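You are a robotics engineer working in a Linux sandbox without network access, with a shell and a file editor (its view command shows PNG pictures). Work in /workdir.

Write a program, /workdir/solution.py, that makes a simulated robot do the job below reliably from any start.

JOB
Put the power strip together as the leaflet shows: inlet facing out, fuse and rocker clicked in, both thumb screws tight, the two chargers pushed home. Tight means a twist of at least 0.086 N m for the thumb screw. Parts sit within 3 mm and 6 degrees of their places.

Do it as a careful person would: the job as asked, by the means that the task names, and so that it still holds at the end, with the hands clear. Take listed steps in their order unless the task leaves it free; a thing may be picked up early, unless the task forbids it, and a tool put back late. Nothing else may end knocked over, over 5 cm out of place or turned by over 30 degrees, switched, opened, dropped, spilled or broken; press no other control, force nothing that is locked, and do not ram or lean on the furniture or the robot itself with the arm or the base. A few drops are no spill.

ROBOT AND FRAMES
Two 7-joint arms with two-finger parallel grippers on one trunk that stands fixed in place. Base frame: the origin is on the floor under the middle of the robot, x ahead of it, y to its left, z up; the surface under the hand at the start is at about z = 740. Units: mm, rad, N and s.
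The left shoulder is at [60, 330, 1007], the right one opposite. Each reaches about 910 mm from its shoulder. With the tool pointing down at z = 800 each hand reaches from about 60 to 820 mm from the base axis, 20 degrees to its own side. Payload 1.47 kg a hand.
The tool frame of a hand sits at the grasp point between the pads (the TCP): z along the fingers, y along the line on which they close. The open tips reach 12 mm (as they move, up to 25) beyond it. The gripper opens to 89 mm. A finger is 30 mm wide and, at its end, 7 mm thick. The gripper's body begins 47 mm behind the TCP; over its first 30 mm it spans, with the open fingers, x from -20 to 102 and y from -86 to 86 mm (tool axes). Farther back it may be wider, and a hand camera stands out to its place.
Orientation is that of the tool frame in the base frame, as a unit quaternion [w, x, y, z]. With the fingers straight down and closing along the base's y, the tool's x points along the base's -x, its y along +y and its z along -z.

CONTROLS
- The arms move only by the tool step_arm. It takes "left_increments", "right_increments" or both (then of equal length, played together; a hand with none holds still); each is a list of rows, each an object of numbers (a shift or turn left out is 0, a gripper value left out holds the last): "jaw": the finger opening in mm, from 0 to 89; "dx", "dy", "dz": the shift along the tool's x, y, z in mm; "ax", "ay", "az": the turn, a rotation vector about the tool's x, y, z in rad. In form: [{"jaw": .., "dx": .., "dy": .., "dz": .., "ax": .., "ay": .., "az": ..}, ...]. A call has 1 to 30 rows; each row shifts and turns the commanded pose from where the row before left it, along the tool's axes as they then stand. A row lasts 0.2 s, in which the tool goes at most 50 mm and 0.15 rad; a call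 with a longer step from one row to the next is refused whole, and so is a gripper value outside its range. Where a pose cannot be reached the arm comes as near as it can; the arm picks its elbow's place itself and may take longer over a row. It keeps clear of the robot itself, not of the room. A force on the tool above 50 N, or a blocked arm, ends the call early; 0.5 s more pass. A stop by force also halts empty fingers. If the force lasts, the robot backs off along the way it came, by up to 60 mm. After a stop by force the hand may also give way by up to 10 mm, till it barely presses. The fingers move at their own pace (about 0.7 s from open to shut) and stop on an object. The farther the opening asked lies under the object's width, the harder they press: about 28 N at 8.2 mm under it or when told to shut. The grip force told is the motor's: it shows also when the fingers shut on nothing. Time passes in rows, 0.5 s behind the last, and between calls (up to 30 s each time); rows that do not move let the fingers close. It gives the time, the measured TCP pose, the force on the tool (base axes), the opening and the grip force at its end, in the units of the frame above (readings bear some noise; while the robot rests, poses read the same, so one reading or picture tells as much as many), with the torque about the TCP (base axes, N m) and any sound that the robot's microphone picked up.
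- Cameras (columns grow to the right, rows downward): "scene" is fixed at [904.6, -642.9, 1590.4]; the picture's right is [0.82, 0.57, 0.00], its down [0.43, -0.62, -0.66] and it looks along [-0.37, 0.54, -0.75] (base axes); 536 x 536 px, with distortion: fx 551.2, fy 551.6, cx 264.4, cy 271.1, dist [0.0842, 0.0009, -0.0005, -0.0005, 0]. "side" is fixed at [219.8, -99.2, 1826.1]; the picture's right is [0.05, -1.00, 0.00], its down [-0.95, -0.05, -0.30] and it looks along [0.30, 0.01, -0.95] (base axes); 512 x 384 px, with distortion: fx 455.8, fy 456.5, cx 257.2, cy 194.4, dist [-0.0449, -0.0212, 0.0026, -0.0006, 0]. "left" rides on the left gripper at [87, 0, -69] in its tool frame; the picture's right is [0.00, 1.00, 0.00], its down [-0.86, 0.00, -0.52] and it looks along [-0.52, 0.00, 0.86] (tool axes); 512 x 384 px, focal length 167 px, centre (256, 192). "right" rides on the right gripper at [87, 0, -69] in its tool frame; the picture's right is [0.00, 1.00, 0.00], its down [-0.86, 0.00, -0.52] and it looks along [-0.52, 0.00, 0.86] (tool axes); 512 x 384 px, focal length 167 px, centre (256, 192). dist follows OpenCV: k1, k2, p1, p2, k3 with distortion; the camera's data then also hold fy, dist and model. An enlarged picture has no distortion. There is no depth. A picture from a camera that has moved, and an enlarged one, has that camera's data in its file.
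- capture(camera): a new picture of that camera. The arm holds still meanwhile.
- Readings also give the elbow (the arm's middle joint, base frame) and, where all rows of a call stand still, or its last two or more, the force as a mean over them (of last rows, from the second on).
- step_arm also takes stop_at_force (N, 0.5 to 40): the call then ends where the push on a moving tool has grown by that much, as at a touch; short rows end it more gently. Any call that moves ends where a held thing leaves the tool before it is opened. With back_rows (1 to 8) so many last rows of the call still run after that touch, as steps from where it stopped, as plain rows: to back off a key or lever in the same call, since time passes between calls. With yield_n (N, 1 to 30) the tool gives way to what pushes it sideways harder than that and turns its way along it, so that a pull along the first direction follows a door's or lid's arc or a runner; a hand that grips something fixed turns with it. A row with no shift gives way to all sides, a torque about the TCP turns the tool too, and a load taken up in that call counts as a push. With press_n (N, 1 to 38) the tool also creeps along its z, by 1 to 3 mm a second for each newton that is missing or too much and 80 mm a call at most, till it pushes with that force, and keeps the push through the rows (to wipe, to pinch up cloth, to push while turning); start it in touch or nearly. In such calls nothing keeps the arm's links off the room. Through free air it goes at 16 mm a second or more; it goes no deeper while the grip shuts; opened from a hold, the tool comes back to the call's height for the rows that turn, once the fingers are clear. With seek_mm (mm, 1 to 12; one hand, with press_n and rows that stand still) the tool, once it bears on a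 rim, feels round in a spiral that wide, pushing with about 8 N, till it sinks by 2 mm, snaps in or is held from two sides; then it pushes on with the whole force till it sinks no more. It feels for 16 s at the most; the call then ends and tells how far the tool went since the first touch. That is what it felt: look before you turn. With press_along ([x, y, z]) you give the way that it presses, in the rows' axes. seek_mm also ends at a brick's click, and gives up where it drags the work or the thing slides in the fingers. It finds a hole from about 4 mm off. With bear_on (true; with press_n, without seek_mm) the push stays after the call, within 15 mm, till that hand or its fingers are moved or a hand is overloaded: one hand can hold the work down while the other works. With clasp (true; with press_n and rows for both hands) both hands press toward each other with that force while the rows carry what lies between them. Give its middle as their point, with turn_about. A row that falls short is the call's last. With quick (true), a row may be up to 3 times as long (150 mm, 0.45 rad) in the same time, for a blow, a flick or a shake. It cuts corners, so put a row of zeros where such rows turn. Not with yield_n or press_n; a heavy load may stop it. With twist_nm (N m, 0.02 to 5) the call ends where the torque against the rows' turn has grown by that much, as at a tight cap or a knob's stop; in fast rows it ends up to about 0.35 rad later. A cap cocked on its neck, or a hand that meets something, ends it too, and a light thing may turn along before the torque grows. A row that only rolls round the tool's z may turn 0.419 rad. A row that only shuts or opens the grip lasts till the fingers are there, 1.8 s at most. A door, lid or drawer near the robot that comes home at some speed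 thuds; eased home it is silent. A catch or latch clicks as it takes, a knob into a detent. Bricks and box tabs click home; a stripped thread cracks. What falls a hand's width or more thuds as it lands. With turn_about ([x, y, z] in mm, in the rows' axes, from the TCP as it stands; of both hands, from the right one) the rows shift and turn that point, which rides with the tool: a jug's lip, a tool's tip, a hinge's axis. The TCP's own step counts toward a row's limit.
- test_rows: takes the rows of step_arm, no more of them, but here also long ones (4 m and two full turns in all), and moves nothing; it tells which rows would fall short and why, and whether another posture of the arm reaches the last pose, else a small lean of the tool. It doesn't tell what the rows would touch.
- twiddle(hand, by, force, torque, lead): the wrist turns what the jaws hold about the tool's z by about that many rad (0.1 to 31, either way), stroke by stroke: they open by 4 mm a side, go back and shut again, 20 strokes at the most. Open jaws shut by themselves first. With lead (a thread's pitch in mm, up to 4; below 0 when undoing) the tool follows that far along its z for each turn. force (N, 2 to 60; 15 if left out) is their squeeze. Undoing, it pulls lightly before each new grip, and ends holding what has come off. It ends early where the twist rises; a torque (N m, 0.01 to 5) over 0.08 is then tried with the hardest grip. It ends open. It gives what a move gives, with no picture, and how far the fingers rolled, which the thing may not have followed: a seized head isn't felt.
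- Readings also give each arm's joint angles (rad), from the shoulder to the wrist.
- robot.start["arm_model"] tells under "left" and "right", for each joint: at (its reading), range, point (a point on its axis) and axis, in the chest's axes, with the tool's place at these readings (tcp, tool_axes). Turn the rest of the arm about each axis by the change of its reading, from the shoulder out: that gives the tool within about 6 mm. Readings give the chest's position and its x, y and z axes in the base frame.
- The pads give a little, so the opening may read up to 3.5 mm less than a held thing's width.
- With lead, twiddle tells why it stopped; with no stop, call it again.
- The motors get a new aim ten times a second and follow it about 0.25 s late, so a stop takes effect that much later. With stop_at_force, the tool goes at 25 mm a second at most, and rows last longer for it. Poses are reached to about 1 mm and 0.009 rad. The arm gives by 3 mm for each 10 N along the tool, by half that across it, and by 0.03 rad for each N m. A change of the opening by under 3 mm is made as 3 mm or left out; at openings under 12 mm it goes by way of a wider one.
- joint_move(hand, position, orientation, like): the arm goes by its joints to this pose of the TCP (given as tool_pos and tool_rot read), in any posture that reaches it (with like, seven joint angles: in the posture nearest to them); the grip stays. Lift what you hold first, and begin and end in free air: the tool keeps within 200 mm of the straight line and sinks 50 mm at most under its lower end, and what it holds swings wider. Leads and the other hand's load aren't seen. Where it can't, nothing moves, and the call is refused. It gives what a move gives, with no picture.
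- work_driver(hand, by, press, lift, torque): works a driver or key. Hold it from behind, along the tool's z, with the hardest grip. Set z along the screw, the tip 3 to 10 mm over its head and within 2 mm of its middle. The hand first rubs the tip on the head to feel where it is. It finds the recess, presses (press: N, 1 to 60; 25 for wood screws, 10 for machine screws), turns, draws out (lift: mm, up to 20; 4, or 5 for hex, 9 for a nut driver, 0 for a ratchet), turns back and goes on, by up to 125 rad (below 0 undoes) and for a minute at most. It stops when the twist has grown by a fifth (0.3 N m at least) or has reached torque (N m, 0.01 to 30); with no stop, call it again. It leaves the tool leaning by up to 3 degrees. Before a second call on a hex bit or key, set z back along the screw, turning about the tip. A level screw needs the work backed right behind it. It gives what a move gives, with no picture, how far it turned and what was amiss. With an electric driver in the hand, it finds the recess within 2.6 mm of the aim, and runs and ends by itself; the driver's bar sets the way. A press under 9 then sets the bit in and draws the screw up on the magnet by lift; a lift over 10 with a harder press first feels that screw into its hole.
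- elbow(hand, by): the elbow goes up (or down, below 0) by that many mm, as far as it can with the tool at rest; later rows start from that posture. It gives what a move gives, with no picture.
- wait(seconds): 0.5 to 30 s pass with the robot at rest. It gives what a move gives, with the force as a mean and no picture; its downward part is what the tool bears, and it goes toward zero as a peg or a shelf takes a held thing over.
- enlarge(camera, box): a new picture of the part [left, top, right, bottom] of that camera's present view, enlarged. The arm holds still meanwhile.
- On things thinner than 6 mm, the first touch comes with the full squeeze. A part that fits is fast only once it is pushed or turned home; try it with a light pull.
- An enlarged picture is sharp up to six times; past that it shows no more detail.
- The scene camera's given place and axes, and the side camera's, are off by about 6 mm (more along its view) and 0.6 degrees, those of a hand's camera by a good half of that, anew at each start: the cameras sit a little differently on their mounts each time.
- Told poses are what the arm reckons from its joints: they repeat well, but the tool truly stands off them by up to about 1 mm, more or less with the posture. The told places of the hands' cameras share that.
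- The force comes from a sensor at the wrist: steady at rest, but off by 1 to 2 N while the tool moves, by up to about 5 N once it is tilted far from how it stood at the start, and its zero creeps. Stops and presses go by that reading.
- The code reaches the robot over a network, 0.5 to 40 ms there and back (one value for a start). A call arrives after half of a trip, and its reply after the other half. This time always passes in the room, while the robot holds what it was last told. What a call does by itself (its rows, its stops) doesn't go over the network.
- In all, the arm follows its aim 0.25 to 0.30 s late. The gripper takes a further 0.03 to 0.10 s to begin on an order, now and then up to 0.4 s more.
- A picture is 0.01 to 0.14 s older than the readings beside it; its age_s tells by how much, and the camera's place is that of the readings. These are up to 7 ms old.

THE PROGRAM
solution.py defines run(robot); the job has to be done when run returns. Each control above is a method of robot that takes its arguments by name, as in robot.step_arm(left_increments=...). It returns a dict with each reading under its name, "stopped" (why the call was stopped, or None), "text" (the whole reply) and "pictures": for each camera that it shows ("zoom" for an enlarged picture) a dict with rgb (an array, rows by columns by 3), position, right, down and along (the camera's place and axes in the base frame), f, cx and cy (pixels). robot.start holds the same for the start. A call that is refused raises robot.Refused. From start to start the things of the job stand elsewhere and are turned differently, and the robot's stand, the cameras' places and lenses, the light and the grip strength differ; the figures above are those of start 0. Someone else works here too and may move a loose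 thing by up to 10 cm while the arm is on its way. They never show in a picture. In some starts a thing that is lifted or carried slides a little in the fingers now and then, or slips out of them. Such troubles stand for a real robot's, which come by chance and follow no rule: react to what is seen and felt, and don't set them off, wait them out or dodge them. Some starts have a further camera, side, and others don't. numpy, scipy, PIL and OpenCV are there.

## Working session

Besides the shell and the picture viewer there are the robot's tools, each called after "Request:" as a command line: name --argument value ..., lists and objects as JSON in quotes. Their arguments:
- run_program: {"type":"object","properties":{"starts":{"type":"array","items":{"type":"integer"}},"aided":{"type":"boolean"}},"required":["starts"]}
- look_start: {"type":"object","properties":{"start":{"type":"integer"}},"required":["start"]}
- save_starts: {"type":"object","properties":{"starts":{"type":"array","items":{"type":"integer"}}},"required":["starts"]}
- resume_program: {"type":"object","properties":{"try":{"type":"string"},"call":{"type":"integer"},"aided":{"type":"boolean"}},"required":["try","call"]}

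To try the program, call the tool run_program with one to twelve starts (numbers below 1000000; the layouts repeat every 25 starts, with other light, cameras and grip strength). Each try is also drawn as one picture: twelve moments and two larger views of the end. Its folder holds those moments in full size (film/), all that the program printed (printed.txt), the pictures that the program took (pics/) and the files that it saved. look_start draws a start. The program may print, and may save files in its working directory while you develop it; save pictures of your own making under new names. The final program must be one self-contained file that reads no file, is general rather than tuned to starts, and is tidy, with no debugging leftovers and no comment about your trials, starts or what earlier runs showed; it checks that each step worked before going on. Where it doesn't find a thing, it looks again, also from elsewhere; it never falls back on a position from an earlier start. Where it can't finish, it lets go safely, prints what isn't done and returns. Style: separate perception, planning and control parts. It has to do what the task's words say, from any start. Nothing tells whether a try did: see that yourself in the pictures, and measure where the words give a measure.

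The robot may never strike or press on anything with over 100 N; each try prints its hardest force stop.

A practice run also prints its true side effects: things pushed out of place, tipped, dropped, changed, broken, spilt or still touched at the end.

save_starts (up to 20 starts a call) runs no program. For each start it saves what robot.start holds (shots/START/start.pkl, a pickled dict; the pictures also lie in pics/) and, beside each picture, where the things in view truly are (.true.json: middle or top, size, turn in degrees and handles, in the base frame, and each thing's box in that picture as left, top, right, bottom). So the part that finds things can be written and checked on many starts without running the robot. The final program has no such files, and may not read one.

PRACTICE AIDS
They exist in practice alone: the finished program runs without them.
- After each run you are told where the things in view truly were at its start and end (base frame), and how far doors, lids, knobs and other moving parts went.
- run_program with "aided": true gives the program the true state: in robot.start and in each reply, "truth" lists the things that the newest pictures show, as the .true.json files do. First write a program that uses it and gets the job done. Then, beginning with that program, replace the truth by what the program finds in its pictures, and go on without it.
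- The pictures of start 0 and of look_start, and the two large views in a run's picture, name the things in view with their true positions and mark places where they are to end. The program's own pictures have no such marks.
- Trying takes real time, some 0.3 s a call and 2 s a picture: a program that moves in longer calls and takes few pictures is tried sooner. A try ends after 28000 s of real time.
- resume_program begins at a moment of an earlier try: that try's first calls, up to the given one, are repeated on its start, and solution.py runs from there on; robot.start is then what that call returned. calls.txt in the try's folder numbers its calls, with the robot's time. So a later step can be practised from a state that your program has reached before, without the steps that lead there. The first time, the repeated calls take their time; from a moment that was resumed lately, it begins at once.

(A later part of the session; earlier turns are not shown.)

```bash
cd /workdir && wc -l src/* && cat src/00_head.py src/30_vision.py src/40_scene.py
```

```text
   112 src/00_head.py
   157 src/10_shape.py
   146 src/20_parts.py
    22 src/25_seats.py
   375 src/30_vision.py
   282 src/40_scene.py
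    95 src/45_gauge.py
   150 src/50_reach.py
   231 src/60_plan.py
   122 src/70_arm.py
   287 src/80_work.py
   200 src/90_job.py
  2179 total
"""Assembles the power strip in the order of its leaflet.

Models      the shapes of the parts, the fixtures and the hand, and where each part belongs
Perception  finds things by colour in the hand cameras' pictures and fits the models to their edges
Planning    chooses hand, grip and posture, with stops on the table where one grip won't do
Control     guarded moves, and picking, seating, pressing and screwing, each with its checks

Lengths are in mm and angles in rad. A pose is a 4 x 4 matrix, in the base frame unless told otherwise.
"""
import itertools
import re
from contextlib import suppress
from dataclasses import dataclass, replace
from functools import cached_property, lru_cache

import cv2
import numpy as np
from scipy.sparse.csgraph import dijkstra
from scipy.spatial.transform import Rotation

HANDS = ("left", "right")
X, Y, Z = np.eye(3)
DEG = np.pi / 180


# ======================================================================================================================
# Geometry
# ======================================================================================================================

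def turn(vector):
    """The rotation matrix of a rotation vector."""
    return cv2.Rodrigues(np.asarray(vector, float))[0]


def turn_vector(matrix):
    return Rotation.from_matrix(matrix).as_rotvec()


def frame(rotation=None, origin=(0, 0, 0)):
    pose = np.eye(4)
    if rotation is not None:
        pose[:3, :3] = rotation
    pose[:3, 3] = origin
    return pose


def inverse(pose):
    return frame(pose[:3, :3].T, -pose[:3, :3].T @ pose[:3, 3])


def carry(pose, points):
    """Points given in a pose's own axes, as seen from outside."""
    return np.asarray(points) @ pose[:3, :3].T + pose[:3, 3]


def shifted(pose, by):
    return frame(pose[:3, :3], pose[:3, 3] + by)


def swung(pose, vector, pivot):
    """The pose turned by a rotation vector about a point."""
    rotation = turn(vector)
    return frame(rotation, pivot - rotation @ pivot) @ pose


def nudged(pose, step):
    """The pose shifted by step[:3] and turned about its origin by step[3:]."""
    return frame(turn(step[3:]) @ pose[:3, :3], pose[:3, 3] + step[:3])


def offset(pose, origin):
    """The step that nudges origin into pose."""
    return np.r_[pose[:3, 3] - origin[:3, 3], turn_vector(pose[:3, :3] @ origin[:3, :3].T)]


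def length(vectors):
    return np.linalg.norm(vectors, axis=-1)


def unit(vectors):
    return vectors / np.maximum(length(vectors), 1e-9)[..., None]


def dot(a, b):
    return (a * b).sum(-1)


def heading(vector):
    return np.arctan2(vector[1], vector[0])


def spread(low, high, spacing):
    """The middles of equal pieces, no longer than spacing, of a range."""
    count = max(1, int(np.ceil((high - low) / spacing)))
    return low + (np.arange(count) + 0.5) * (high - low) / count


def within(values, low, high):
    return (values > low) & (values < high)


def some_of(count, most):
    """Indices of a fair sample."""
    return np.random.default_rng(0).permutation(count)[:most]


def aligning(a, b):
    """The least rotation vector that takes the direction a to the direction b."""
    axis = np.cross(a, b)
    return unit(axis if length(axis) > 1e-9 else np.cross(a, X + 1e-6 * Y)) * np.arctan2(length(axis), dot(a, b))


# ======================================================================================================================
# Perception
# ======================================================================================================================

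EDGE_DIRECTIONS = 8
TABLE_RGB = np.array([92, 115, 92], np.float32)
COLOURS = {
    "table": lambda r, b, light: (np.hypot(r + 0.21, b + 0.21) < 0.1) & (light > -1.2),
    "wood": lambda r, b, light: within(r, 0.08, 0.43) & within(b, -0.72, -0.28),
    "copper": lambda r, b, light: (r > 0.41) & within(r + b, -0.3, 0.15),
    "yellow": lambda r, b, light: (r > -0.12) & (r + b < -0.48) & (b < -0.55),
    "red": lambda r, b, light: r + b > 0.17,
    "blue": lambda r, b, light: (b - r > 0.25) & (b > 0.05),
    "green": lambda r, b, light: (r < -0.38) & (b < -0.26),
    "grey": lambda r, b, light: within(r + b, -0.26, 0.03) & within(r - b, -0.17, -0.012) & (light > -1.3),
    "white": lambda r, b, light: within(r + b, -0.26, 0.05) & within(r - b, 0.06, 0.26) & (light > -0.45),
    "black": lambda r, b, light: within(r + b, -0.27, 0.1) & within(r - b, -0.02, 0.18) & (light < -0.2),
    "steel": lambda r, b, light: within(r + b, -0.3, 0.08) & within(r - b, -0.04, 0.2) & (light > -0.8),
    "print": lambda r, b, light: (r + b > -0.26) & (light > 0),
}
GLARE = 248


@dataclass
class Estimate:
    """A pose, the covariance of a nudge of it, and how well the picture bears it out (0 to 1)."""
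    pose: np.ndarray
    covariance: np.ndarray
    edges: float = 0.0
    colour: float = 0.0
    seen: float = 0.0

    @property
    def score(self):
        return self.edges * (0.25 + 0.75 * self.colour)

    @property
    def plausible(self):
        """Whether it will do for a thing that is expected there; glare and shade may take much of its colour."""
        return self.score > 0.3 or (self.edges > 0.55 and self.colour > 0.15)


def covariance_of(shift, degrees):
    return np.diag(np.r_[np.ones(3) * shift, np.ones(3) * degrees * DEG] ** 2)


class Picture:
    """A hand camera's picture, its geometry, and the edges and colours in it."""

    def __init__(self, raw, tool, camera_in_tool, balance):
        self.rgb, self.balance = np.ascontiguousarray(raw["rgb"]), balance
        self.size = np.array(self.rgb.shape[1::-1])
        self.focal, self.centre = raw["f"], np.array([raw["cx"], raw["cy"]]) - 0.5
        self.tool, self.pose = tool, tool @ camera_in_tool
        self.eye = self.pose[:3, 3]
        self.smooth = cv2.GaussianBlur(self.rgb.astype(np.float32), (0, 0), 0.8)
        self.obstacles = []
        self._masks = {}

    def project(self, points):
        local = (points - self.eye) @ self.pose[:3, :3]
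        return self.centre + self.focal * local[..., :2] / np.maximum(local[..., 2:], 1)

    def on_level(self, pixels, height):
        """Where the pixels' rays reach a height."""
        slopes = (np.asarray(pixels) - self.centre) / self.focal
        rays = slopes @ self.pose[:3, :2].T + self.pose[:3, 2]
        return self.eye + rays * (height - self.eye[2]) / np.minimum(rays[..., 2:], -0.01)

    def scale_at(self, point):
        """Pixels per mm."""
        return self.focal / max((point - self.eye) @ self.pose[:3, 2], 1)

    def contains(self, pixels, margin=3):
        return ((pixels >= margin) & (pixels < self.size - 1 - margin)).all(-1)

    def hidden(self, points, obstacles):
        """Whether each point lies behind one of these shapes, each given with its pose and a margin."""
        hidden = np.zeros(len(points), bool)
        for shape, pose, grown in obstacles:
            hidden |= shape.hides(carry(inverse(pose), points), carry(inverse(pose), self.eye), grown)
        return hidden

    def shows(self, points):
        return self.contains(self.project(points)) & ~self.hidden(points, self.obstacles)

    def slopes(self, points, normals, pivot):
        """How the points' pixels move along their normals with a nudge about the pivot."""
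        moves = np.concatenate([np.broadcast_to(np.eye(3), (len(points), 3, 3)),
                                np.cross(np.eye(3), (points - pivot)[:, None])], 1)
        return dot(self.project(points[:, None] + 1e-4 * moves) - self.project(points)[:, None], normals[:, None]) * 1e4

    def outline(self, shape, pose, most):
        """A shape's visible edge points, their pixels and normals, and the share of its edges that they are."""
        points, tangents = shape.edges_facing(carry(inverse(pose), self.eye))
        ahead, points = carry(pose, points + tangents), carry(pose, points)
        pixels = self.project(points)
        along, inside = self.project(ahead) - pixels, self.contains(pixels)
        index = np.flatnonzero(inside & (length(np.cross(ahead - points, unit(points - self.eye))) > 0.3))
        index = index[some_of(len(index), most)]
        bare = index[~self.hidden(points[index], [(shape, pose, -0.01)])]
        index = bare[self.shows(points[bare])]
        return (points[index], pixels[index], unit(along[index])[:, ::-1] * [1, -1],
                inside.mean() * len(index) / max(len(bare), 1))

    def surface(self, shape, pose, most):
        points, normals, colours = shape.faces
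        facing = dot(normals, unit(carry(inverse(pose), self.eye) - points)) > 0.35
        points = carry(pose, points)
        index = np.flatnonzero(facing & self.contains(self.project(points)))
        index = index[some_of(len(index), most)]
        index = index[~self.hidden(points[index], [(shape, pose, -0.01), *self.obstacles])]
        return points[index], colours[index]

    def silhouette(self, solids, pose, grown):
        mask = np.zeros(self.rgb.shape[:2], np.uint8)
        for solid in solids:
            corners = corners_of(replace(solid, low=solid.low - grown, high=solid.high + grown))
            cv2.fillConvexPoly(mask, cv2.convexHull(np.int32(np.rint(self.project(carry(pose, corners))))), 1)
        return mask > 0

    def edges_across(self, pixels, normals, reach):
        """Places and strengths (0 to 1) of the edges met along each normal, to a fraction of a pixel."""
        steps = np.arange(-reach - 2, reach + 3)
        grid = pixels[:, None] + steps[:, None] * normals[:, None]
        beside = (normals[:, ::-1] * [1, -1])[:, None]
        profile = sum(cv2.remap(self.smooth, (grid + k * beside).astype(np.float32), None, cv2.INTER_LINEAR,
                                borderMode=cv2.BORDER_REPLICATE) for k in (-2, 0, 2)) / 3
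        slope = length(profile[:, 2:] - profile[:, :-2]) / 2
        before, at, after = slope[:, :-2], slope[:, 1:-1], slope[:, 2:]
        peak = (at >= before) & (at > after)
        places = steps[2:-2] + peak * 0.5 * (before - after) / np.minimum(before - 2 * at + after, -1e-6)
        return places, peak * at ** 2 / (at ** 2 + 40)

    @cached_property
    def edge_distances(self):
        """For each direction, every pixel's distance to the nearest edge of about that direction."""
        levels = cv2.GaussianBlur(np.sqrt(self.smooth + 8) * 40, (0, 0), 0.7)
        dx, dy = cv2.Sobel(levels, cv2.CV_32F, 1, 0), cv2.Sobel(levels, cv2.CV_32F, 0, 1)
        low = 30 + 1.5 * np.median(np.hypot(dx[::4, ::4], dy[::4, ::4]))
        rows, columns = np.nonzero(cv2.Canny(dx.astype(np.int16), dy.astype(np.int16), low, 1.5 * low, L2gradient=True))
        doubled = np.angle(((dx[rows, columns] + 1j * dy[rows, columns]) ** 2).sum(1))
        distances = np.empty((EDGE_DIRECTIONS, *self.rgb.shape[:2]), np.float32)
        for k in range(EDGE_DIRECTIONS):
            alike = np.cos(doubled - 2 * np.pi * k / EDGE_DIRECTIONS) > 0.68
            blank = np.ones(self.rgb.shape[:2], np.uint8)
            blank[rows[alike], columns[alike]] = 0
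            distances[k] = np.minimum(cv2.distanceTransform(blank, cv2.DIST_L2, 3), 99)
        return distances

    def _indices(self, pixels):
        whole = np.clip(np.rint(pixels), 0, self.size - 1).astype(np.int32)
        return whole[..., 1], whole[..., 0]

    def edge_support(self, pixels, normals, tolerance):
        """The share of the points (second last axis) that lie on edges of their own direction."""
        directions = np.rint(heading(normals.T) / np.pi * EDGE_DIRECTIONS).astype(int) % EDGE_DIRECTIONS
        distances = self.edge_distances[(directions, *self._indices(pixels))]
        return np.clip(1.5 - distances / tolerance, 0, 1).mean(-1)

    def colour_support(self, pixels, colours):
        """The share of the points (second last axis) that have their colour; small patches count for more."""
        rows, columns = self._indices(pixels)
        names, counts = np.unique(colours, return_counts=True)
        shares = [self.mask(name)[rows[..., colours == name], columns[..., colours == name]].mean(-1) for name in names]
        return np.average(shares, axis=0, weights=np.sqrt(counts))

    @cached_property
    def tints(self):
        """Logs of red over green, of blue over green and of the brightness over the table's."""
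        red, green, blue = cv2.split(np.log(cv2.blur(self.smooth, (3, 3)) * self.balance + 6))
        return red - green, blue - green, np.maximum(np.maximum(red, green), blue) - np.log(TABLE_RGB[1] + 6)

    def mask(self, colour):
        if colour not in self._masks:
            self._masks[colour] = COLOURS[colour](*self.tints)
            if colour == "white":
                self._masks[colour] |= (self.smooth.max(2) > GLARE) & (self.smooth.min(2) > 0.9 * GLARE)
        return self._masks[colour]


def rater(picture, shape, pose, axes, most=220):
    """A function that rates shifts of a pose along the axes by how they suit the picture, within a tolerance in mm."""
    edges, _, normals, seen = picture.outline(shape, pose, most)
    faces, colours = picture.surface(shape, pose, most // 3)
    if len(edges) < 8 or not len(faces):
        return lambda shifts, tolerance: np.zeros(len(shifts))
    points, scale = np.vstack([edges, faces]), picture.scale_at(edges.mean(0))
    pixels = picture.project(points).astype(np.float32)
    flows = np.array([picture.project(points + axis) - pixels for axis in axes], np.float32)

    def rate(shifts, tolerance):
        moved = pixels + np.tensordot(shifts.astype(np.float32), flows, 1)
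        return (picture.edge_support(moved[:, :len(edges)], normals, max(2.5, tolerance * scale))
                * (0.25 + picture.colour_support(moved[:, len(edges):], colours)) * seen ** 0.25)

    return rate


def grid(pitch, *spans):
    """Shifts in steps of a pitch, each way along each axis as far as its span."""
    steps = [pitch * np.arange(-np.ceil(span / pitch), np.ceil(span / pitch) + 1) for span in spans]
    return np.stack(np.meshgrid(*steps), -1).reshape(-1, len(spans))


def search(picture, shape, poses, radius, plane=(X, Y), keep=3):
    """Slides each pose within a plane to where it suits the picture best, and gives the best few."""
    found = []
    for pose in poses:
        rate, scale, span, best = rater(picture, shape, pose, plane), picture.scale_at(pose[:3, 3]), radius, np.zeros(2)
        while True:
            pitch = max(span / 5, 1.5 / scale)
            shifts = best + grid(pitch, span, span)
            scores = rate(shifts, 0.7 * pitch)
            best, span = shifts[scores.argmax()], pitch
            if pitch * scale < 2:
                break
        found.append((scores.max(), shifted(pose, best @ plane)))
< truncated lines 345-522 >
...self.seat is not None

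    @property
    def position(self):
        return self.pose[:3, 3]

    @property
    def points(self):
        return carry(self.pose, self.kind.shape.points)

    @property
    def loose(self):
        return not self.seated and self.kind not in FIXTURES

    def encloses(self, points):
        return within(carry(inverse(self.pose), points), self.kind.shape.low - 1, self.kind.shape.high + 1).all(-1)

    def distance_to(self, point):
        return self.kind.shape.gap_to(carry(inverse(self.pose), point)[None], 999)


@dataclass
class Held:
    """A thing between the fingers, and its pose in the tool's axes."""
    thing: Thing
    pose: np.ndarray


def resting(kind, rotation, place, level):
    """The pose in which a thing so turned lies on a level."""
    return frame(rotation, (*place[:2], level - (kind.shape.points @ rotation[2]).min()))


def nearest_rest(kind, rotation):
    ups = np.array([rotation @ twin[:3, :3] @ up for up in kind.rests for twin in kind.twins])
    return turn(aligning(ups[ups[:, 2].argmax()], Z)) @ rotation


def attitudes(kind, pose):
    """Poses that a thing seen roughly so may truly have: turned anyhow, though a long thing keeps its heading."""
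    if kind.long:
        rotations = [turn((heading(pose[:3, 0]) + flip) * Z) @ turn(pitch * DEG * Y) @ turn(roll * DEG * X)
                     for flip in (0, np.pi)[::kind.symmetry] for pitch in range(-21, 22, 3) for roll in range(0, 360, 18)]
    else:
        rotations = [*(turn(yaw * DEG * Z) @ turn(aligning(up, Z)) for up in (*kind.rests, Z) for yaw in range(0, 360, 15)),
                     *Rotation.random(150 + 1500 // len(kind.twins), 0).as_matrix()]
    return [frame(rotation, pose[:3, 3]) for rotation in rotations]


def footprints(kind, up, points):
    """The rotations and places in which a thing, with this side up, covers most of the points on the table."""
    cell, laid = max(2.0, kind.shape.radius / 40), turn(aligning(up, Z))
    coloured = np.vstack([corners_of(s) for s in kind.shape.solids if s.colour == kind.colour]) @ laid.T
    middle, size = (coloured.max(0) + coloured.min(0)) / 2, np.ptp(coloured, axis=0)
    half_turn = kind.reversible or (kind.symmetry > 1 and abs(up[2]) == 1)
    found = []
    for yaw in spread(0, np.pi if half_turn else 2 * np.pi, min(5 / kind.shape.radius, 0.26)):
        local = points[:, :2] @ turn(yaw * Z)[:2, :2] / cell
        origin = local.min(0) - 2
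        cells = np.int32(np.rint(local - origin))
        counts = np.zeros(cells.max(0) + 3, np.float32)
        np.add.at(counts, tuple(cells.T), 1)
        counts = cv2.boxFilter(counts, -1, np.int32(size[1::-1] / cell / 2 + 0.5) * 2 + 1, normalize=False,
                               borderType=cv2.BORDER_CONSTANT)
        best = np.argwhere(counts > 0.97 * counts.max())
        best = best[length(best - best.mean(0)).argmin()]
        found.append((counts.max(), turn(yaw * Z) @ laid, turn(yaw * Z) @ (np.r_[(best + origin) * cell, 0] - middle)))
    most = max(count for count, _, _ in found)
    return [(rotation, place) for count, rotation, place in sorted(found, key=lambda f: -f[0]) if count > 0.72 * most]


class Scene:
    """What is known of the table and the things on it."""

    def __init__(self):
        self.things = []
        self.table_low, self.table_high = np.full(2, np.inf), np.full(2, -np.inf)
        self.white_borders = np.empty((0, 3))
        self.last_places = {}       # where a thing of each kind was last lost from sight
        self.setbacks = []          # poses of the tool at which something went wrong

    def of_kind(self, kind):
        return [thing for thing in self.things if thing.kind is kind]

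    def spare(self, kind):
        return [thing for thing in self.of_kind(kind) if thing.loose]

    def strays(self):
        """The things that lie loose on the strip."""
        to_base = inverse(self.of_kind(BASE)[0].pose)
        return [thing for thing in self.things
                if thing.loose and (np.abs(carry(to_base, thing.points)) < COVER.shape.high - 2)[:, :2].all(1).any()]

    def missing(self):
        return [kind for kind, count in COUNTS.items() if len(self.of_kind(kind)) < count]

    def ground(self, points):
        """The height of the table, or of what is fixed on it, under each point. Rims don't count."""
        heights = np.full(len(points), float(TABLE))
        for thing in self.things:
            if not thing.loose and thing.kind is not LEAFLET:
                shape, local = thing.kind.shape, carry(inverse(thing.pose), points)
                over = (np.abs(local[:, None, :2] - shape.middles[:, :2]) < shape.halves[:, :2] - 3).all(2)
                tops = thing.position[2] + shape.middles[:, 2] + shape.halves[:, 2]
                heights = np.maximum(heights, (over * tops).max(1))
        return heights

    def close_up(self, camera, points, margin, without=()):
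        """A picture of the points, told what else may stand before them."""
        picture = camera.picture_of(points, margin)
        middle = np.mean(points, 0)
        picture.obstacles += [(thing.kind.shape, thing.pose, -1.0) for thing in self.things
                              if thing not in without and thing.kind is not LEAFLET and thing.distance_to(middle) < 99]
        return picture

    def learn_table(self, picture):
        """Widens the table's known bounds by the largest patch of its colour."""
        mask = cv2.morphologyEx(np.uint8(picture.mask("table")), cv2.MORPH_OPEN, np.ones((7, 7)))
        contours = cv2.findContours(mask, cv2.RETR_EXTERNAL, cv2.CHAIN_APPROX_NONE)[0]
        if contours:
            border = picture.on_level(max(contours, key=cv2.contourArea)[:, 0], TABLE)[:, :2]
            low, high = np.percentile(border, (2, 98), axis=0)
            self.table_low, self.table_high = np.minimum(self.table_low, low), np.maximum(self.table_high, high)

    def unexplained(self, picture, kind):
        """The pixels of a kind's colour that neither the hand nor a known thing accounts for."""
        hand, hand_pose, _ = picture.obstacles[0]
        fingers = [solid for solid in hand.solids if solid.high[1] > -40]
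        mask = picture.mask(kind.colour) & ~picture.silhouette(fingers, hand_pose, 1)
        for thing in self.things:
            doubtful = thing.kind is kind and thing.score <= CERTAIN and not thing.seated
            covered = thing.kind is BASE and kind is COVER and COVER in self.last_places
            if not (doubtful or covered) and (thing.kind is not LEAFLET or self.of_kind(COVER)):
                solids = [s for s in thing.kind.shape.solids
                          if s.colour == kind.colour or thing.kind is LEAFLET or (thing.loose and kind.colour in DULL)]
                mask &= ~picture.silhouette(solids, thing.pose, 2)
        return cv2.morphologyEx(np.uint8(mask), cv2.MORPH_OPEN, np.ones((3, 3)))

    def likeliest_blob(self, picture, kind, tried):
        """The pixels of the patch on the table that comes nearest to such a thing in size."""
        mask = self.unexplained(picture, kind) * ~tried
        labels = cv2.connectedComponents(cv2.dilate(mask, np.ones((5, 5))))[1]
        pixels, labels, blobs = np.c_[columns, rows], labels[rows, columns], []
        usual = min((kind.shape.faces[2] == kind.colour).sum() * kind.shape.spacing ** 2,
                    np.prod(np.sort(kind.shape.high - kind.shape.low)[1:]))
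        for label in np.flatnonzero(np.bincount(labels) > 20):
            blob = pixels[labels == label]
            middle = picture.on_level(blob.mean(0), TABLE + 10)
            size = len(blob) / picture.scale_at(middle) ** 2 / usual
            if within(size, 0.15, 7) and within(middle[:2], self.table_low - 15, self.table_high + 15).all():
                blobs.append((abs(np.log(size)), blob))
        return min(blobs, key=lambda item: item[0], default=(0, None))[1]

    def refit(self, picture, kind, pose):
        """Fits a thing near a pose, on whatever lies under it: flat, unless the picture shows that it isn't."""
        def grounded(place, rotation):
            slope, result = (picture.eye - place) / (picture.eye[2] - place[2]), frame(rotation, place)
            for stage in range(1 if kind in FIXTURES else 3):
                points = carry(result, kind.shape.points)
                result = shifted(result, ((self.ground(points) if stage else TABLE) - points[:, 2]).max() * slope)
            return result

        shape, starts = kind.shape, (pose, grounded(pose[:3, 3], pose[:3, :3]))
        slid = [shifted(start, way * along * pose[:3, 0])
                for start in starts for way in (1, -1) for along in np.arange(18, shape.high[0] / 2, 18)]
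        free = plainest(0.06, *(best_fit(picture, shape, poses, 9, LYING_ANYHOW) for poses in (starts, slid) if poses))
        place, rotation = free.pose[:3, 3], free.pose[:3, :3]
        flat, leaning = (fit(picture, shape, start, Estimate(start, covariance)) for start, covariance in (
            (grounded(place, nearest_rest(kind, rotation)), LYING_FLAT), (grounded(place, rotation), LEANING)))
        alone = all(other.gap_to(carry(inverse(at) @ flat.pose, shape.points), 4) > 3
                    for other, at, _ in picture.obstacles)
        return flat if kind in FIXTURES else plainest(0.02 + 1 / shape.radius + 0.1 * alone, flat, leaning, free)

    def identify(self, camera, picture, kind, blob):
        """Looks closely at a patch and fits the thing to it, in each way that it may lie."""
        best, close = None, None
        level = TABLE if kind in FIXTURES else self.ground(picture.on_level([blob.mean(0)], TABLE + 10))[0]
        doubtful = [thing for thing in self.of_kind(kind) if thing.score <= CERTAIN]
        for up in kind.rests:
            heights = kind.shape.faces[0] @ up
            points = picture.on_level(blob[some_of(len(blob), 1500)], level + np.median(heights) - heights.min())
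            poses = [resting(kind, rotation, place, level) for rotation, place in footprints(kind, up, points)]
            close = close or self.close_up(camera, carry(poses[0], kind.shape.corners), 14, doubtful)
            estimate = best_fit(close, kind.shape, poses, 8 + kind.shape.radius / 12, LYING_ANYHOW, keep=4)
            best = estimate if best is None or estimate.score > best.score + 0.04 else best
            if best.score > CERTAIN + 0.1:
                break
        return self.refit(close, kind, best.pose) if best.score > 0.6 * LIKELY else best

    def add(self, kind, estimate):
        """Keeps the likeliest of a kind, and of things in one place."""
        new = Thing(kind, estimate.pose, estimate.score * estimate.seen ** 0.3)
        rivals = [thing for thing in self.things if not thing.seated and thing.loose == new.loose
                  and (thing.encloses(new.position) or new.encloses(thing.position))]
        same = next((rival for rival in rivals if rival.kind is kind), new)
        if len(set(self.of_kind(kind)) - set(rivals)) == COUNTS[kind]:
            rivals.append(min(self.of_kind(kind), key=lambda thing: thing.score + thing.seated))
        if all(rival.score < new.score and not rival.seated for rival in rivals):
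            same.pose, same.score = new.pose, new.score
            self.things = [thing for thing in self.things if thing not in rivals] + [same]

    def follow(self, camera, thing):
        """Measures a thing anew. Tells whether it is "seen", "hidden" or "gone"."""
        if not camera.faces(thing.position):
            return "hidden"
        picture = self.close_up(camera, carry(thing.pose, thing.kind.shape.corners), 12, [thing])
        if picture.outline(thing.kind.shape, thing.pose, 200)[3] < 0.5:
            return "hidden"
        estimate = self.refit(picture, thing.kind, thing.pose)
        if not estimate.plausible or max(estimate.score, 0.7 * estimate.edges) < 0.55 * thing.score:
            return "gone"
        thing.pose, thing.score = estimate.pose, estimate.score
        return "seen"

    def forget(self, thing):
        self.things.remove(thing)
        self.last_places[thing.kind] = thing.position

    def scan(self, camera):
        """Looks over the camera's view for what is missing or in doubt, and measures anew what lies loose there."""
        picture, known = camera.panorama(), [thing for thing in self.things if thing.loose]
        self.learn_table(picture)
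        for kind, count in COUNTS.items():
            for thing in self.of_kind(kind):
                if (thing in known and length(thing.position[:2] - picture.eye[:2]) < 220
                        and self.follow(camera, thing) == "gone"):
                    self.forget(thing)
            tried = np.zeros(picture.rgb.shape[:2], bool)
            for _ in range(count + 3):
                sure = sum(thing.score > CERTAIN or thing.seated for thing in self.of_kind(kind))
                blob = self.likeliest_blob(picture, kind, tried) if sure < count else None
                if blob is None:
                    break
                estimate = self.identify(camera, picture, kind, blob)
                covered = picture.silhouette(kind.shape.solids, estimate.pose, 2.5)
                tried |= covered
                if estimate.score < 0.6 * LIKELY or covered[blob[:, 1], blob[:, 0]].mean() < 0.15:
                    tried[blob[:, 1], blob[:, 0]] = True
                if estimate.score > LIKELY and estimate.seen > 0.45:
                    self.add(kind, estimate)
        self.find_leaflet(picture)

    def find_leaflet(self, picture):
        """Its foot is the longest straight border, facing the robot, between the table and a large white patch."""
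        self.things = [thing for thing in self.things if thing.kind is not LEAFLET]
        white = cv2.morphologyEx(self.unexplained(picture, LEAFLET), cv2.MORPH_CLOSE, np.ones((9, 9)))
        white = cv2.morphologyEx(white, cv2.MORPH_OPEN, np.ones((25, 25)))
        rows, columns = np.nonzero(cv2.dilate(white, np.ones((9, 9))) * picture.mask("table"))
        self.white_borders = np.unique(np.vstack(
            [self.white_borders, np.rint(picture.on_level(np.c_[columns, rows], TABLE) / 4) * 4]), axis=0)
        points = self.white_borders[within(self.white_borders[:, 0] - self.table_low[0], 250, 600)]
        for thing in self.of_kind(COVER):
            points = points[(np.abs(carry(inverse(thing.pose), points)) > COVER.shape.high + 12)[:, :2].any(1)]
        lines = [(yaw, points[np.abs(ahead - at) < 5]) for yaw in np.arange(-40, 41) * DEG
                 for ahead in [points @ turn(yaw * Z)[:, 0]] for at in np.unique(np.rint(ahead / 4) * 4)]
        yaw, foot = max(lines, key=lambda line: len(line[1]), default=(0, ()))
        if len(foot) > 40:
            middle = np.percentile(foot, (2, 98), axis=0).mean(0)
            self.things.append(Thing(LEAFLET, frame(turn(yaw * Z) @ turn(LEAFLET_LEAN * Y), middle)))
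```

```bash
cd /workdir && cat src/45_gauge.py src/80_work.py
```

```text
@dataclass
class Misfit:
    """How far a part is off its seat: along the strip, across it, upward at its higher end, and by what angle."""
    seat: Seat
    along: float
    across: float
    high: float
    angle: float

    def entered(self):
        return (np.hypot(self.along, self.across) < 2.8 and self.high < self.seat.standoff + 2.8
                and self.angle < 12 * DEG)

    def home(self):
        return np.hypot(self.along, self.across) < 2.6 and self.high < 2.3 and self.angle < 5 * DEG


def nearest_twin(kind, pose, like):
    return max(pose @ kind.twins, key=lambda twin: (twin[:3, :3] * like[:3, :3]).sum())


def expected_pose(scene, seat):
    return scene.of_kind(BASE)[0].pose @ seat.pose


def misfit_of(scene, thing, seat):
    home = expected_pose(scene, seat)
    twin = nearest_twin(thing.kind, home, thing.pose)
    shift, angles = np.split(offset(thing.pose, twin), 2)
    along, across, high = shift @ turn(heading(home[:3, 0]) * Z)
    return Misfit(seat, along, across, high + abs(thing.pose[2, 0] - twin[2, 0]) * thing.kind.shape.high[0],
                  length(np.cross(angles, home[:3, 2]) if thing.kind.symmetry == ROUND else angles))


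def locate_seat(scene, camera, seat, held=None, margin=60):
    """Measures where a seat is, by the base around it or, once that is on, by the cover, which hides its own seat."""
    base = scene.of_kind(BASE)[0]
    if seat is COVER_SEAT:
        return base.pose @ seat.pose
    guide = next((thing for thing in scene.things if thing.seat is COVER_SEAT), base)
    on_base = np.eye(4) if guide is base else COVER_SEAT.pose
    picture = scene.close_up(camera, carry(base.pose @ seat.pose, seat.kind.shape.corners), margin,
                             [guide, held and held.thing])
    if held:
        picture.obstacles.append((held.thing.kind.shape, picture.tool @ held.pose, 1.0))
    level = resting(BASE, turn(heading(base.pose[:3, 0]) * Z), base.position, TABLE) @ on_base
    estimate = best_fit(picture, guide.kind.shape, [level], 3, covariance_of((1.5, 1.5, 0.4), (0.1, 0.1, 0.25)))
    if estimate.edges > 0.4:
        base.pose = estimate.pose @ inverse(on_base)
        for thing in scene.things:
            thing.pose = base.pose @ thing.seat.pose if thing.seated else thing.pose
    return base.pose @ seat.pose


def fit_in_seat(picture, seat, home, last_pose):
    """Fits a part as home in its seat, as standing straight but higher, and as lying anyhow there."""
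    shape, raised = seat.kind.shape, [shifted(home, up * Z) for up in np.arange(0, seat.standoff + 8, 2)]
    return plainest(0.06, best_fit(picture, shape, [home], 1, covariance_of((0.7, 0.7, 0.1), (0.1, 0.1, 2))),
                    best_fit(picture, shape, raised, 0.3, covariance_of((0.3, 0.3, 1), (0.1, 0.1, 2))),
                    best_fit(picture, shape, [*raised, last_pose], 1.5, covariance_of(0.7, 2.5), keep=4))


def inspect_seat(scene, camera, thing, seat):
    """Measures how a part lies in its seat. Gives None if it isn't made out there."""
    if not camera.faces(thing.position):
        return None
    home = locate_seat(scene, camera, seat, margin=18 if seat.finish == "clip" else 60)
    picture = scene.close_up(camera, carry(home, seat.kind.shape.corners), 14, [thing])
    estimate = fit_in_seat(picture, seat, nearest_twin(seat.kind, home, thing.pose), thing.pose)
    if not estimate.plausible or estimate.seen < 0.25:
        return None
    thing.pose, thing.score = estimate.pose, estimate.score
    return misfit_of(scene, thing, seat)


def fit_held(picture, shape, pose):
    """Fits a part between the fingers: as it is thought to sit, or slid and turned."""
    axes, tips = picture.tool[:3, :3], carry(picture.tool, 18 * Z)
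    both = np.kron(np.eye(2), axes)
    firm, loose = (both @ covariance_of(*doubts) @ both.T
                   for doubts in (((0.6, 0.5, 0.2), (0.5, 0.15, 0.7)), ((1, 0.5, 1), (1, 2, 0.7))))
    poses = [swung(pose, angle * DEG * axes[:, 1], tips) for angle in (0, 2, -2, 5, -5, 10, -10, 16, -16, 24, -24)]
    return plainest(0.06, best_fit(picture, shape, poses[:1], 1.5, firm, axes.T[:2]),
                    best_fit(picture, shape, poses, 8, loose, axes.T[::2]))


def measure_held(camera, held):
    """Measures how a part sits between the fingers. Tells whether it is seen there."""
    shape = held.thing.kind.shape
    picture = camera.picture_of(carry(camera.arm.pose @ held.pose, shape.corners), 8)
    estimate = fit_held(picture, shape, picture.tool @ held.pose)
    seen = estimate.plausible or estimate.score > 0.25
    if seen:
        held.pose = inverse(picture.tool) @ estimate.pose
    return seen
FAR_VIEWS = (130, 340), (350, 0, -350)
CLOSE_VIEWS = (90, 240, 390), (480, 240, 0, -240, -480)


class Body:
    """Gets about and looks about, with one hand at a time while the other waits aside."""

    def __init__(self, robot):
        self.scene = Scene()
        self.arms = {hand: Arm(robot, hand) for hand in HANDS}
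        self.arm = self.arms["right"]
        self.held = None
        self.intent = None          # the pose of the tool that is being worked toward

    def room(self):
        return Room(self.scene, [self.held and self.held.thing])

    def load(self):
        """Points of the hand and of what it holds, in the tool's axes."""
        hand = hand_outline(self.arm.opening, self.arm.opening)
        if not self.held:
            return hand
        points = self.held.thing.kind.shape.points
        return np.vstack([hand, carry(self.held.pose, points[some_of(len(points), 200)])])

    def travel(self, tool, like=None):
        """Goes to a pose in free air; first up, if there is no free way from where the hand is."""
        room = self.room()
        joints = room.posture(self.arm.hand, tool, like)[0]
        for _ in range(0 if joints is None else 3):
            if way := room.way(self.arm.hand, self.arm.joints, joints, self.load()):
                for start, end in itertools.pairwise([self.arm.joints, *way]):
                    self.arm.swing(start, end)
                return
            self.withdraw(40)
        raise Trouble("no free way was found for the arm")

    def hover_over(self, tool, like):
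        self.intent = tool
        self.travel(shifted(tool, max(self.room().rise_needed(tool, self.load()), 30 if self.held else 50) * Z), like)

    def withdraw(self, least=0):
        """Goes straight up, slowly at first, till the hand and its load are clear, or as far as the arm reaches."""
        start, rise = self.arm.aim, min(max(self.room().rise_needed(self.arm.pose, self.load()), least), 150)
        heights = np.r_[np.arange(WARY, min(rise, 16), WARY), np.arange(30, rise, 15), rise]
        poses = [shifted(start, height * Z) for height in heights]
        self.arm.follow([pose for pose in poses if pose is poses[0] or len(postures(self.arm.hand, pose)[0])])

    def leave(self):
        self.withdraw(45)
        self.arm.set_jaw(WIDEST)

    def park(self):
        side = np.sign(SHOULDERS[self.arm.hand][1])
        self.travel(frame(turn(side * 20 * DEG * Z) @ FINGERS_DOWN, (290, side * 470, 1020)))

    def use(self, hand):
        if hand != self.arm.hand:
            self.park()
            self.arm = self.arms[hand]

    def prepare(self):
        """Learns the colours, the table and the cameras' places on the hands."""
        for arm in self.arms.values():
            arm.camera.learn_colours(arm.camera.picture((256, 192), 1))
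            self.scene.learn_table(arm.camera.picture((256, 192), 1))
            for opening in (WIDEST, 60, 36, 16):
                arm.set_jaw(opening)
                arm.camera.study_fingers()
            arm.set_jaw(WIDEST)
        self.use("left")

    def look_at(self, point, distance, yaw=0, slant=0):
        """Brings a camera over a point, the busy hand's if that can do it. Tells whether it got there."""
        for hand in sorted(HANDS, key=lambda hand: length(point - SHOULDERS[hand]) + 60 * (hand != self.arm.hand)):
            tool = viewpoint(self.room(), hand, point, distance, yaw, slant)
            if tool is not None:
                with suppress(Trouble):
                    self.use(hand)
                    self.travel(tool)
                    return True
        return False

    def look_over(self, point, distance, yaw=0):
        """Scans the table around a point."""
        if self.look_at(point * (X + Y) + TABLE * Z, distance, yaw):
            self.scene.scan(self.arm.camera)

    def outlooks(self, aheads, asides):
        """Points spread over the table, from its left to its right."""
        origin = np.array([self.scene.table_low[0], (self.scene.table_low[1] + self.scene.table_high[1]) / 2, TABLE])
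        return [origin + (ahead, aside, 0) for k, aside in enumerate(asides) for ahead in aheads[::(-1) ** k]]

    def survey(self):
        for point in self.outlooks(*FAR_VIEWS):
            self.look_over(point, 370)

    def look_for_lost(self):
        """Looks from several sides at where things were lost from sight."""
        for kind, place in list(self.scene.last_places.items()):
            for distance, yaw in ((330, 0), (260, 90), (260, -90)):
                if kind in self.scene.missing():
                    self.look_over(place, distance, yaw * DEG)

    def find(self, kind):
        """Looks for a missing thing all over the table, then closer and from other sides."""
        near = self.scene.last_places.get(kind, self.arm.pose[:3, 3])
        for grid, distance, yaw in ((FAR_VIEWS, 370, 0), (CLOSE_VIEWS, 260, 70)):
            for k, point in enumerate(sorted(self.outlooks(*grid), key=lambda point: length(point - near))):
                if kind in self.scene.missing():
                    self.look_over(point, distance, (-1) ** k * yaw * DEG)
        if kind in self.scene.missing():
            raise Trouble(f"the {kind.name} wasn't found")


class Handler(Body):
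    """Picks parts up, puts them down and sets them into their seats."""

    def locate(self, seat, margin=60):
        return locate_seat(self.scene, self.arm.camera, seat, self.held, margin)

    def check_held(self):
        if not measure_held(self.arm.camera, self.held):
            raise Trouble(f"the {self.held.thing.kind.name} isn't made out between the fingers")

    def approach(self, things, goal):
        """Plans a carry and comes to hover over its thing, till what is seen from there bears the plan out."""
        for _ in range(3):
            thing, transfer = plan_fetch(self.scene, things, goal)
            if not transfer:
                self.scene.forget(min(things, key=lambda thing: thing.score))
                raise Trouble(f"no grip on the {things[0].kind.name} was found")
            grip, twin = transfer.grip, inverse(thing.pose) @ transfer.source.part
            tool = transfer.source.part @ grip.tool
            gap = Room(self.scene, [thing]).gap(tool, grip.width, grip.opening())
            self.use(transfer.hand)
            self.hover_over(tool, transfer.source.joints)
            if not self.look_again(thing):
                self.look_over(thing.position, 240, heading(tool[:3, 0]) + 90 * DEG)
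                if not {thing, *things} <= set(self.scene.things):
                    self.intent = None
                    raise Trouble("a part isn't where it was")
                self.use(transfer.hand)
                self.hover_over(tool, transfer.source.joints)
                self.look_again(thing)
            transfer.source.part = thing.pose @ twin
            change, tool = offset(transfer.source.part @ grip.tool, tool), transfer.source.part @ grip.tool
            if (length(change[:3]) < 15 and length(change[3:]) < 8 * DEG
                    and Room(self.scene, [thing]).gap(tool, grip.width, grip.opening()) > min(0.7 * gap, 2)):
                return thing, transfer
        raise Trouble("what is seen doesn't bear any plan out")

    def look_again(self, thing):
        """Measures a thing and its neighbours anew. Tells whether it shows well and none of them has gone."""
        sights = {other: self.scene.follow(self.arm.camera, other) for other in self.scene.things
                  if other.loose and other.distance_to(thing.position) < 100}
        return sights[thing] == "seen" and thing.score > GOOD and "gone" not in sights.values()

    def pick(self, thing, transfer):
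        arm, grip, room = self.arm, transfer.grip, Room(self.scene, [thing])
        tool = transfer.source.part @ grip.tool
        opening = next((grip.opening(play) for play in (14, 11, 8)
                        if room.gap(tool, grip.width, grip.opening(play)) > 2.5), grip.opening())
        tips = carry(tool, hand_outline(grip.width, opening))
        height = (tips[:, 2] - self.scene.ground(tips)).min()
        arm.set_jaw(opening)
        arm.move(frame(tool[:3, :3], (*tool[:2, 3], arm.aim[2, 3])))
        arm.move_warily(shifted(tool, max(3 - height, 0) * Z))
        if height < 3:
            touched = arm.feel(shifted(tool, -(height + 4) * Z), GENTLE / 2, 3)
            rise = max(height - 0.8, 0) + fingertip(grip.width) - fingertip(opening)
            arm.move(shifted(arm.aim, rise * Z) if touched else tool)
        arm.set_jaw(0)
        if not within(arm.opening - grip.width, max(-4.5, -0.6 * grip.width), 3):
            width = arm.opening
            arm.set_jaw(opening)
            raise Trouble(f"the fingers shut to {width:.1f} mm, not on the {thing.kind.name}")
        self.held, arm.gripped_width = Held(thing, inverse(grip.tool)), min(arm.opening, grip.width)
        self.withdraw(30)
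        self.check_held()

    def carry_over(self, transfer, goal):
        """Brings the held part over where it is to go, and chooses that anew whenever it has slid in the fingers."""
        reached = None
        for _ in range(4):
            transfer = revise_transfer(self.scene, self.held, transfer, goal)
            if not transfer:
                break
            if transfer is reached:
                return transfer
            self.hover_over(transfer.target.part @ inverse(self.held.pose), transfer.target.joints)
            self.check_held()
            reached = transfer
        raise Trouble(f"the {self.held.thing.kind.name} can't be set down as it sits in the fingers")

    def let_go(self, play):
        thing, thing.pose, self.held = self.held.thing, self.arm.pose @ self.held.pose, None
        self.arm.set_jaw(max(self.arm.opening + play, 12))
        self.leave()

    def height_over(self, part):
        return (self.arm.pose @ self.held.pose - part)[2, 3]

    def lower(self, part, way_in=()):
        """Lowers the held part, by way of any offsets from a pose, till it bears on something or is under that."""
        bottom = shifted(self.arm.aim, -self.height_over(part) * Z)
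        for shift in (*way_in, -3.5 * Z):
            if self.arm.feel(shifted(bottom, shift)):
                break

    def put_down(self, part):
        thing = self.held.thing
        self.arm.move_warily(shifted(part, 7 * Z) @ inverse(self.held.pose))
        self.lower(part)
        self.let_go(10)
        thing.pose = resting(thing.kind, nearest_rest(thing.kind, part[:3, :3]), thing.position, TABLE)

    def line_up(self, seat, twin):
        """Brings the held part just over its seat, as measured from close by. Gives the pose to let it go in."""
        for _ in range(2):
            part = shifted(self.locate(seat), seat.standoff * Z) @ twin
            entry = max(5 - self.room().headroom(carry(part, seat.kind.shape.points)), 7)
            self.arm.move_warily(shifted(part, entry * Z) @ inverse(self.held.pose))
            before = self.held.pose
            self.check_held()
            if length(carry(self.held.pose - before, seat.kind.shape.corners)).max() < 1:
                break
        return part

    def insert(self, seat, twin):
        """Sets the held part into its seat, feeling for that if it lands on the rim."""
        for _ in range(3):
            part = self.line_up(seat, twin)
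            self.lower(part, [part[:3, :3] @ shift for shift in seat.way_in])
            if within(self.height_over(part), *RIM):
                self.arm.seek()
            if self.height_over(part) < min(RIM):
                return self.let_go(LEAST_PLAY)
            self.withdraw(15)
            self.check_held()
            self.hover_over(part @ inverse(self.held.pose), self.arm.joints)
        raise Trouble(f"the {seat.kind.name} doesn't go into its seat")

    def bring(self, things, seat=None):
        """Takes one of the things to a seat, by way of the table as often as need be, or else out of the way."""
        for _ in range(6):
            goal = seat and shifted(expected_pose(self.scene, seat), seat.standoff * Z)
            thing, transfer = self.approach(things, goal)
            self.pick(thing, transfer)
            transfer = self.carry_over(transfer, goal)
            if transfer.final:
                self.insert(seat, inverse(goal) @ transfer.target.part)
                return thing
            self.put_down(transfer.target.part)
            if thing in things and not seat:
                return thing
            things = [thing] if thing in things else things
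        raise Trouble(f"the {things[0].kind.name} doesn't come to lie as planned")

    def free_hand(self):
        """After trouble: goes clear, and lays what the fingers may still hold on a bare piece of the table."""
        arm, held = self.arm, self.held
        arm.gripped_width = 0.0
        if held:
            held.thing.pose = arm.pose @ held.pose
            self.scene.forget(held.thing)
            with suppress(Trouble):
                self.withdraw(30)
                if arm.opening > 1.5:
                    self.lay_aside()
            self.held = None
        with suppress(Trouble):
            if held and arm.opening > 1.5:
                arm.set_jaw(arm.opening + 12)
            self.leave()

    def lay_aside(self):
        """Feels its way down to the table, on the nearest bare spot that the hand can get to as it is turned."""
        arm, room, load = self.arm, self.room(), self.load()
        part = carry(arm.aim @ self.held.pose, self.held.thing.kind.shape.corners)
        for spot in bare_spots(room, part)[:12]:
            tool = shifted(arm.aim, np.r_[spot - part.mean(0)[:2], TABLE - carry(arm.aim, load)[:, 2].min()])
            if room.working_posture(arm.hand, tool)[0] is not None:
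                self.hover_over(shifted(tool, 20 * Z), arm.joints)
                break
        arm.feel(shifted(arm.aim, (TABLE - arm.aim[2, 3]) * Z), 2 * GENTLE)
        self.scene.last_places[self.held.thing.kind] = arm.pose[:3, 3]
```

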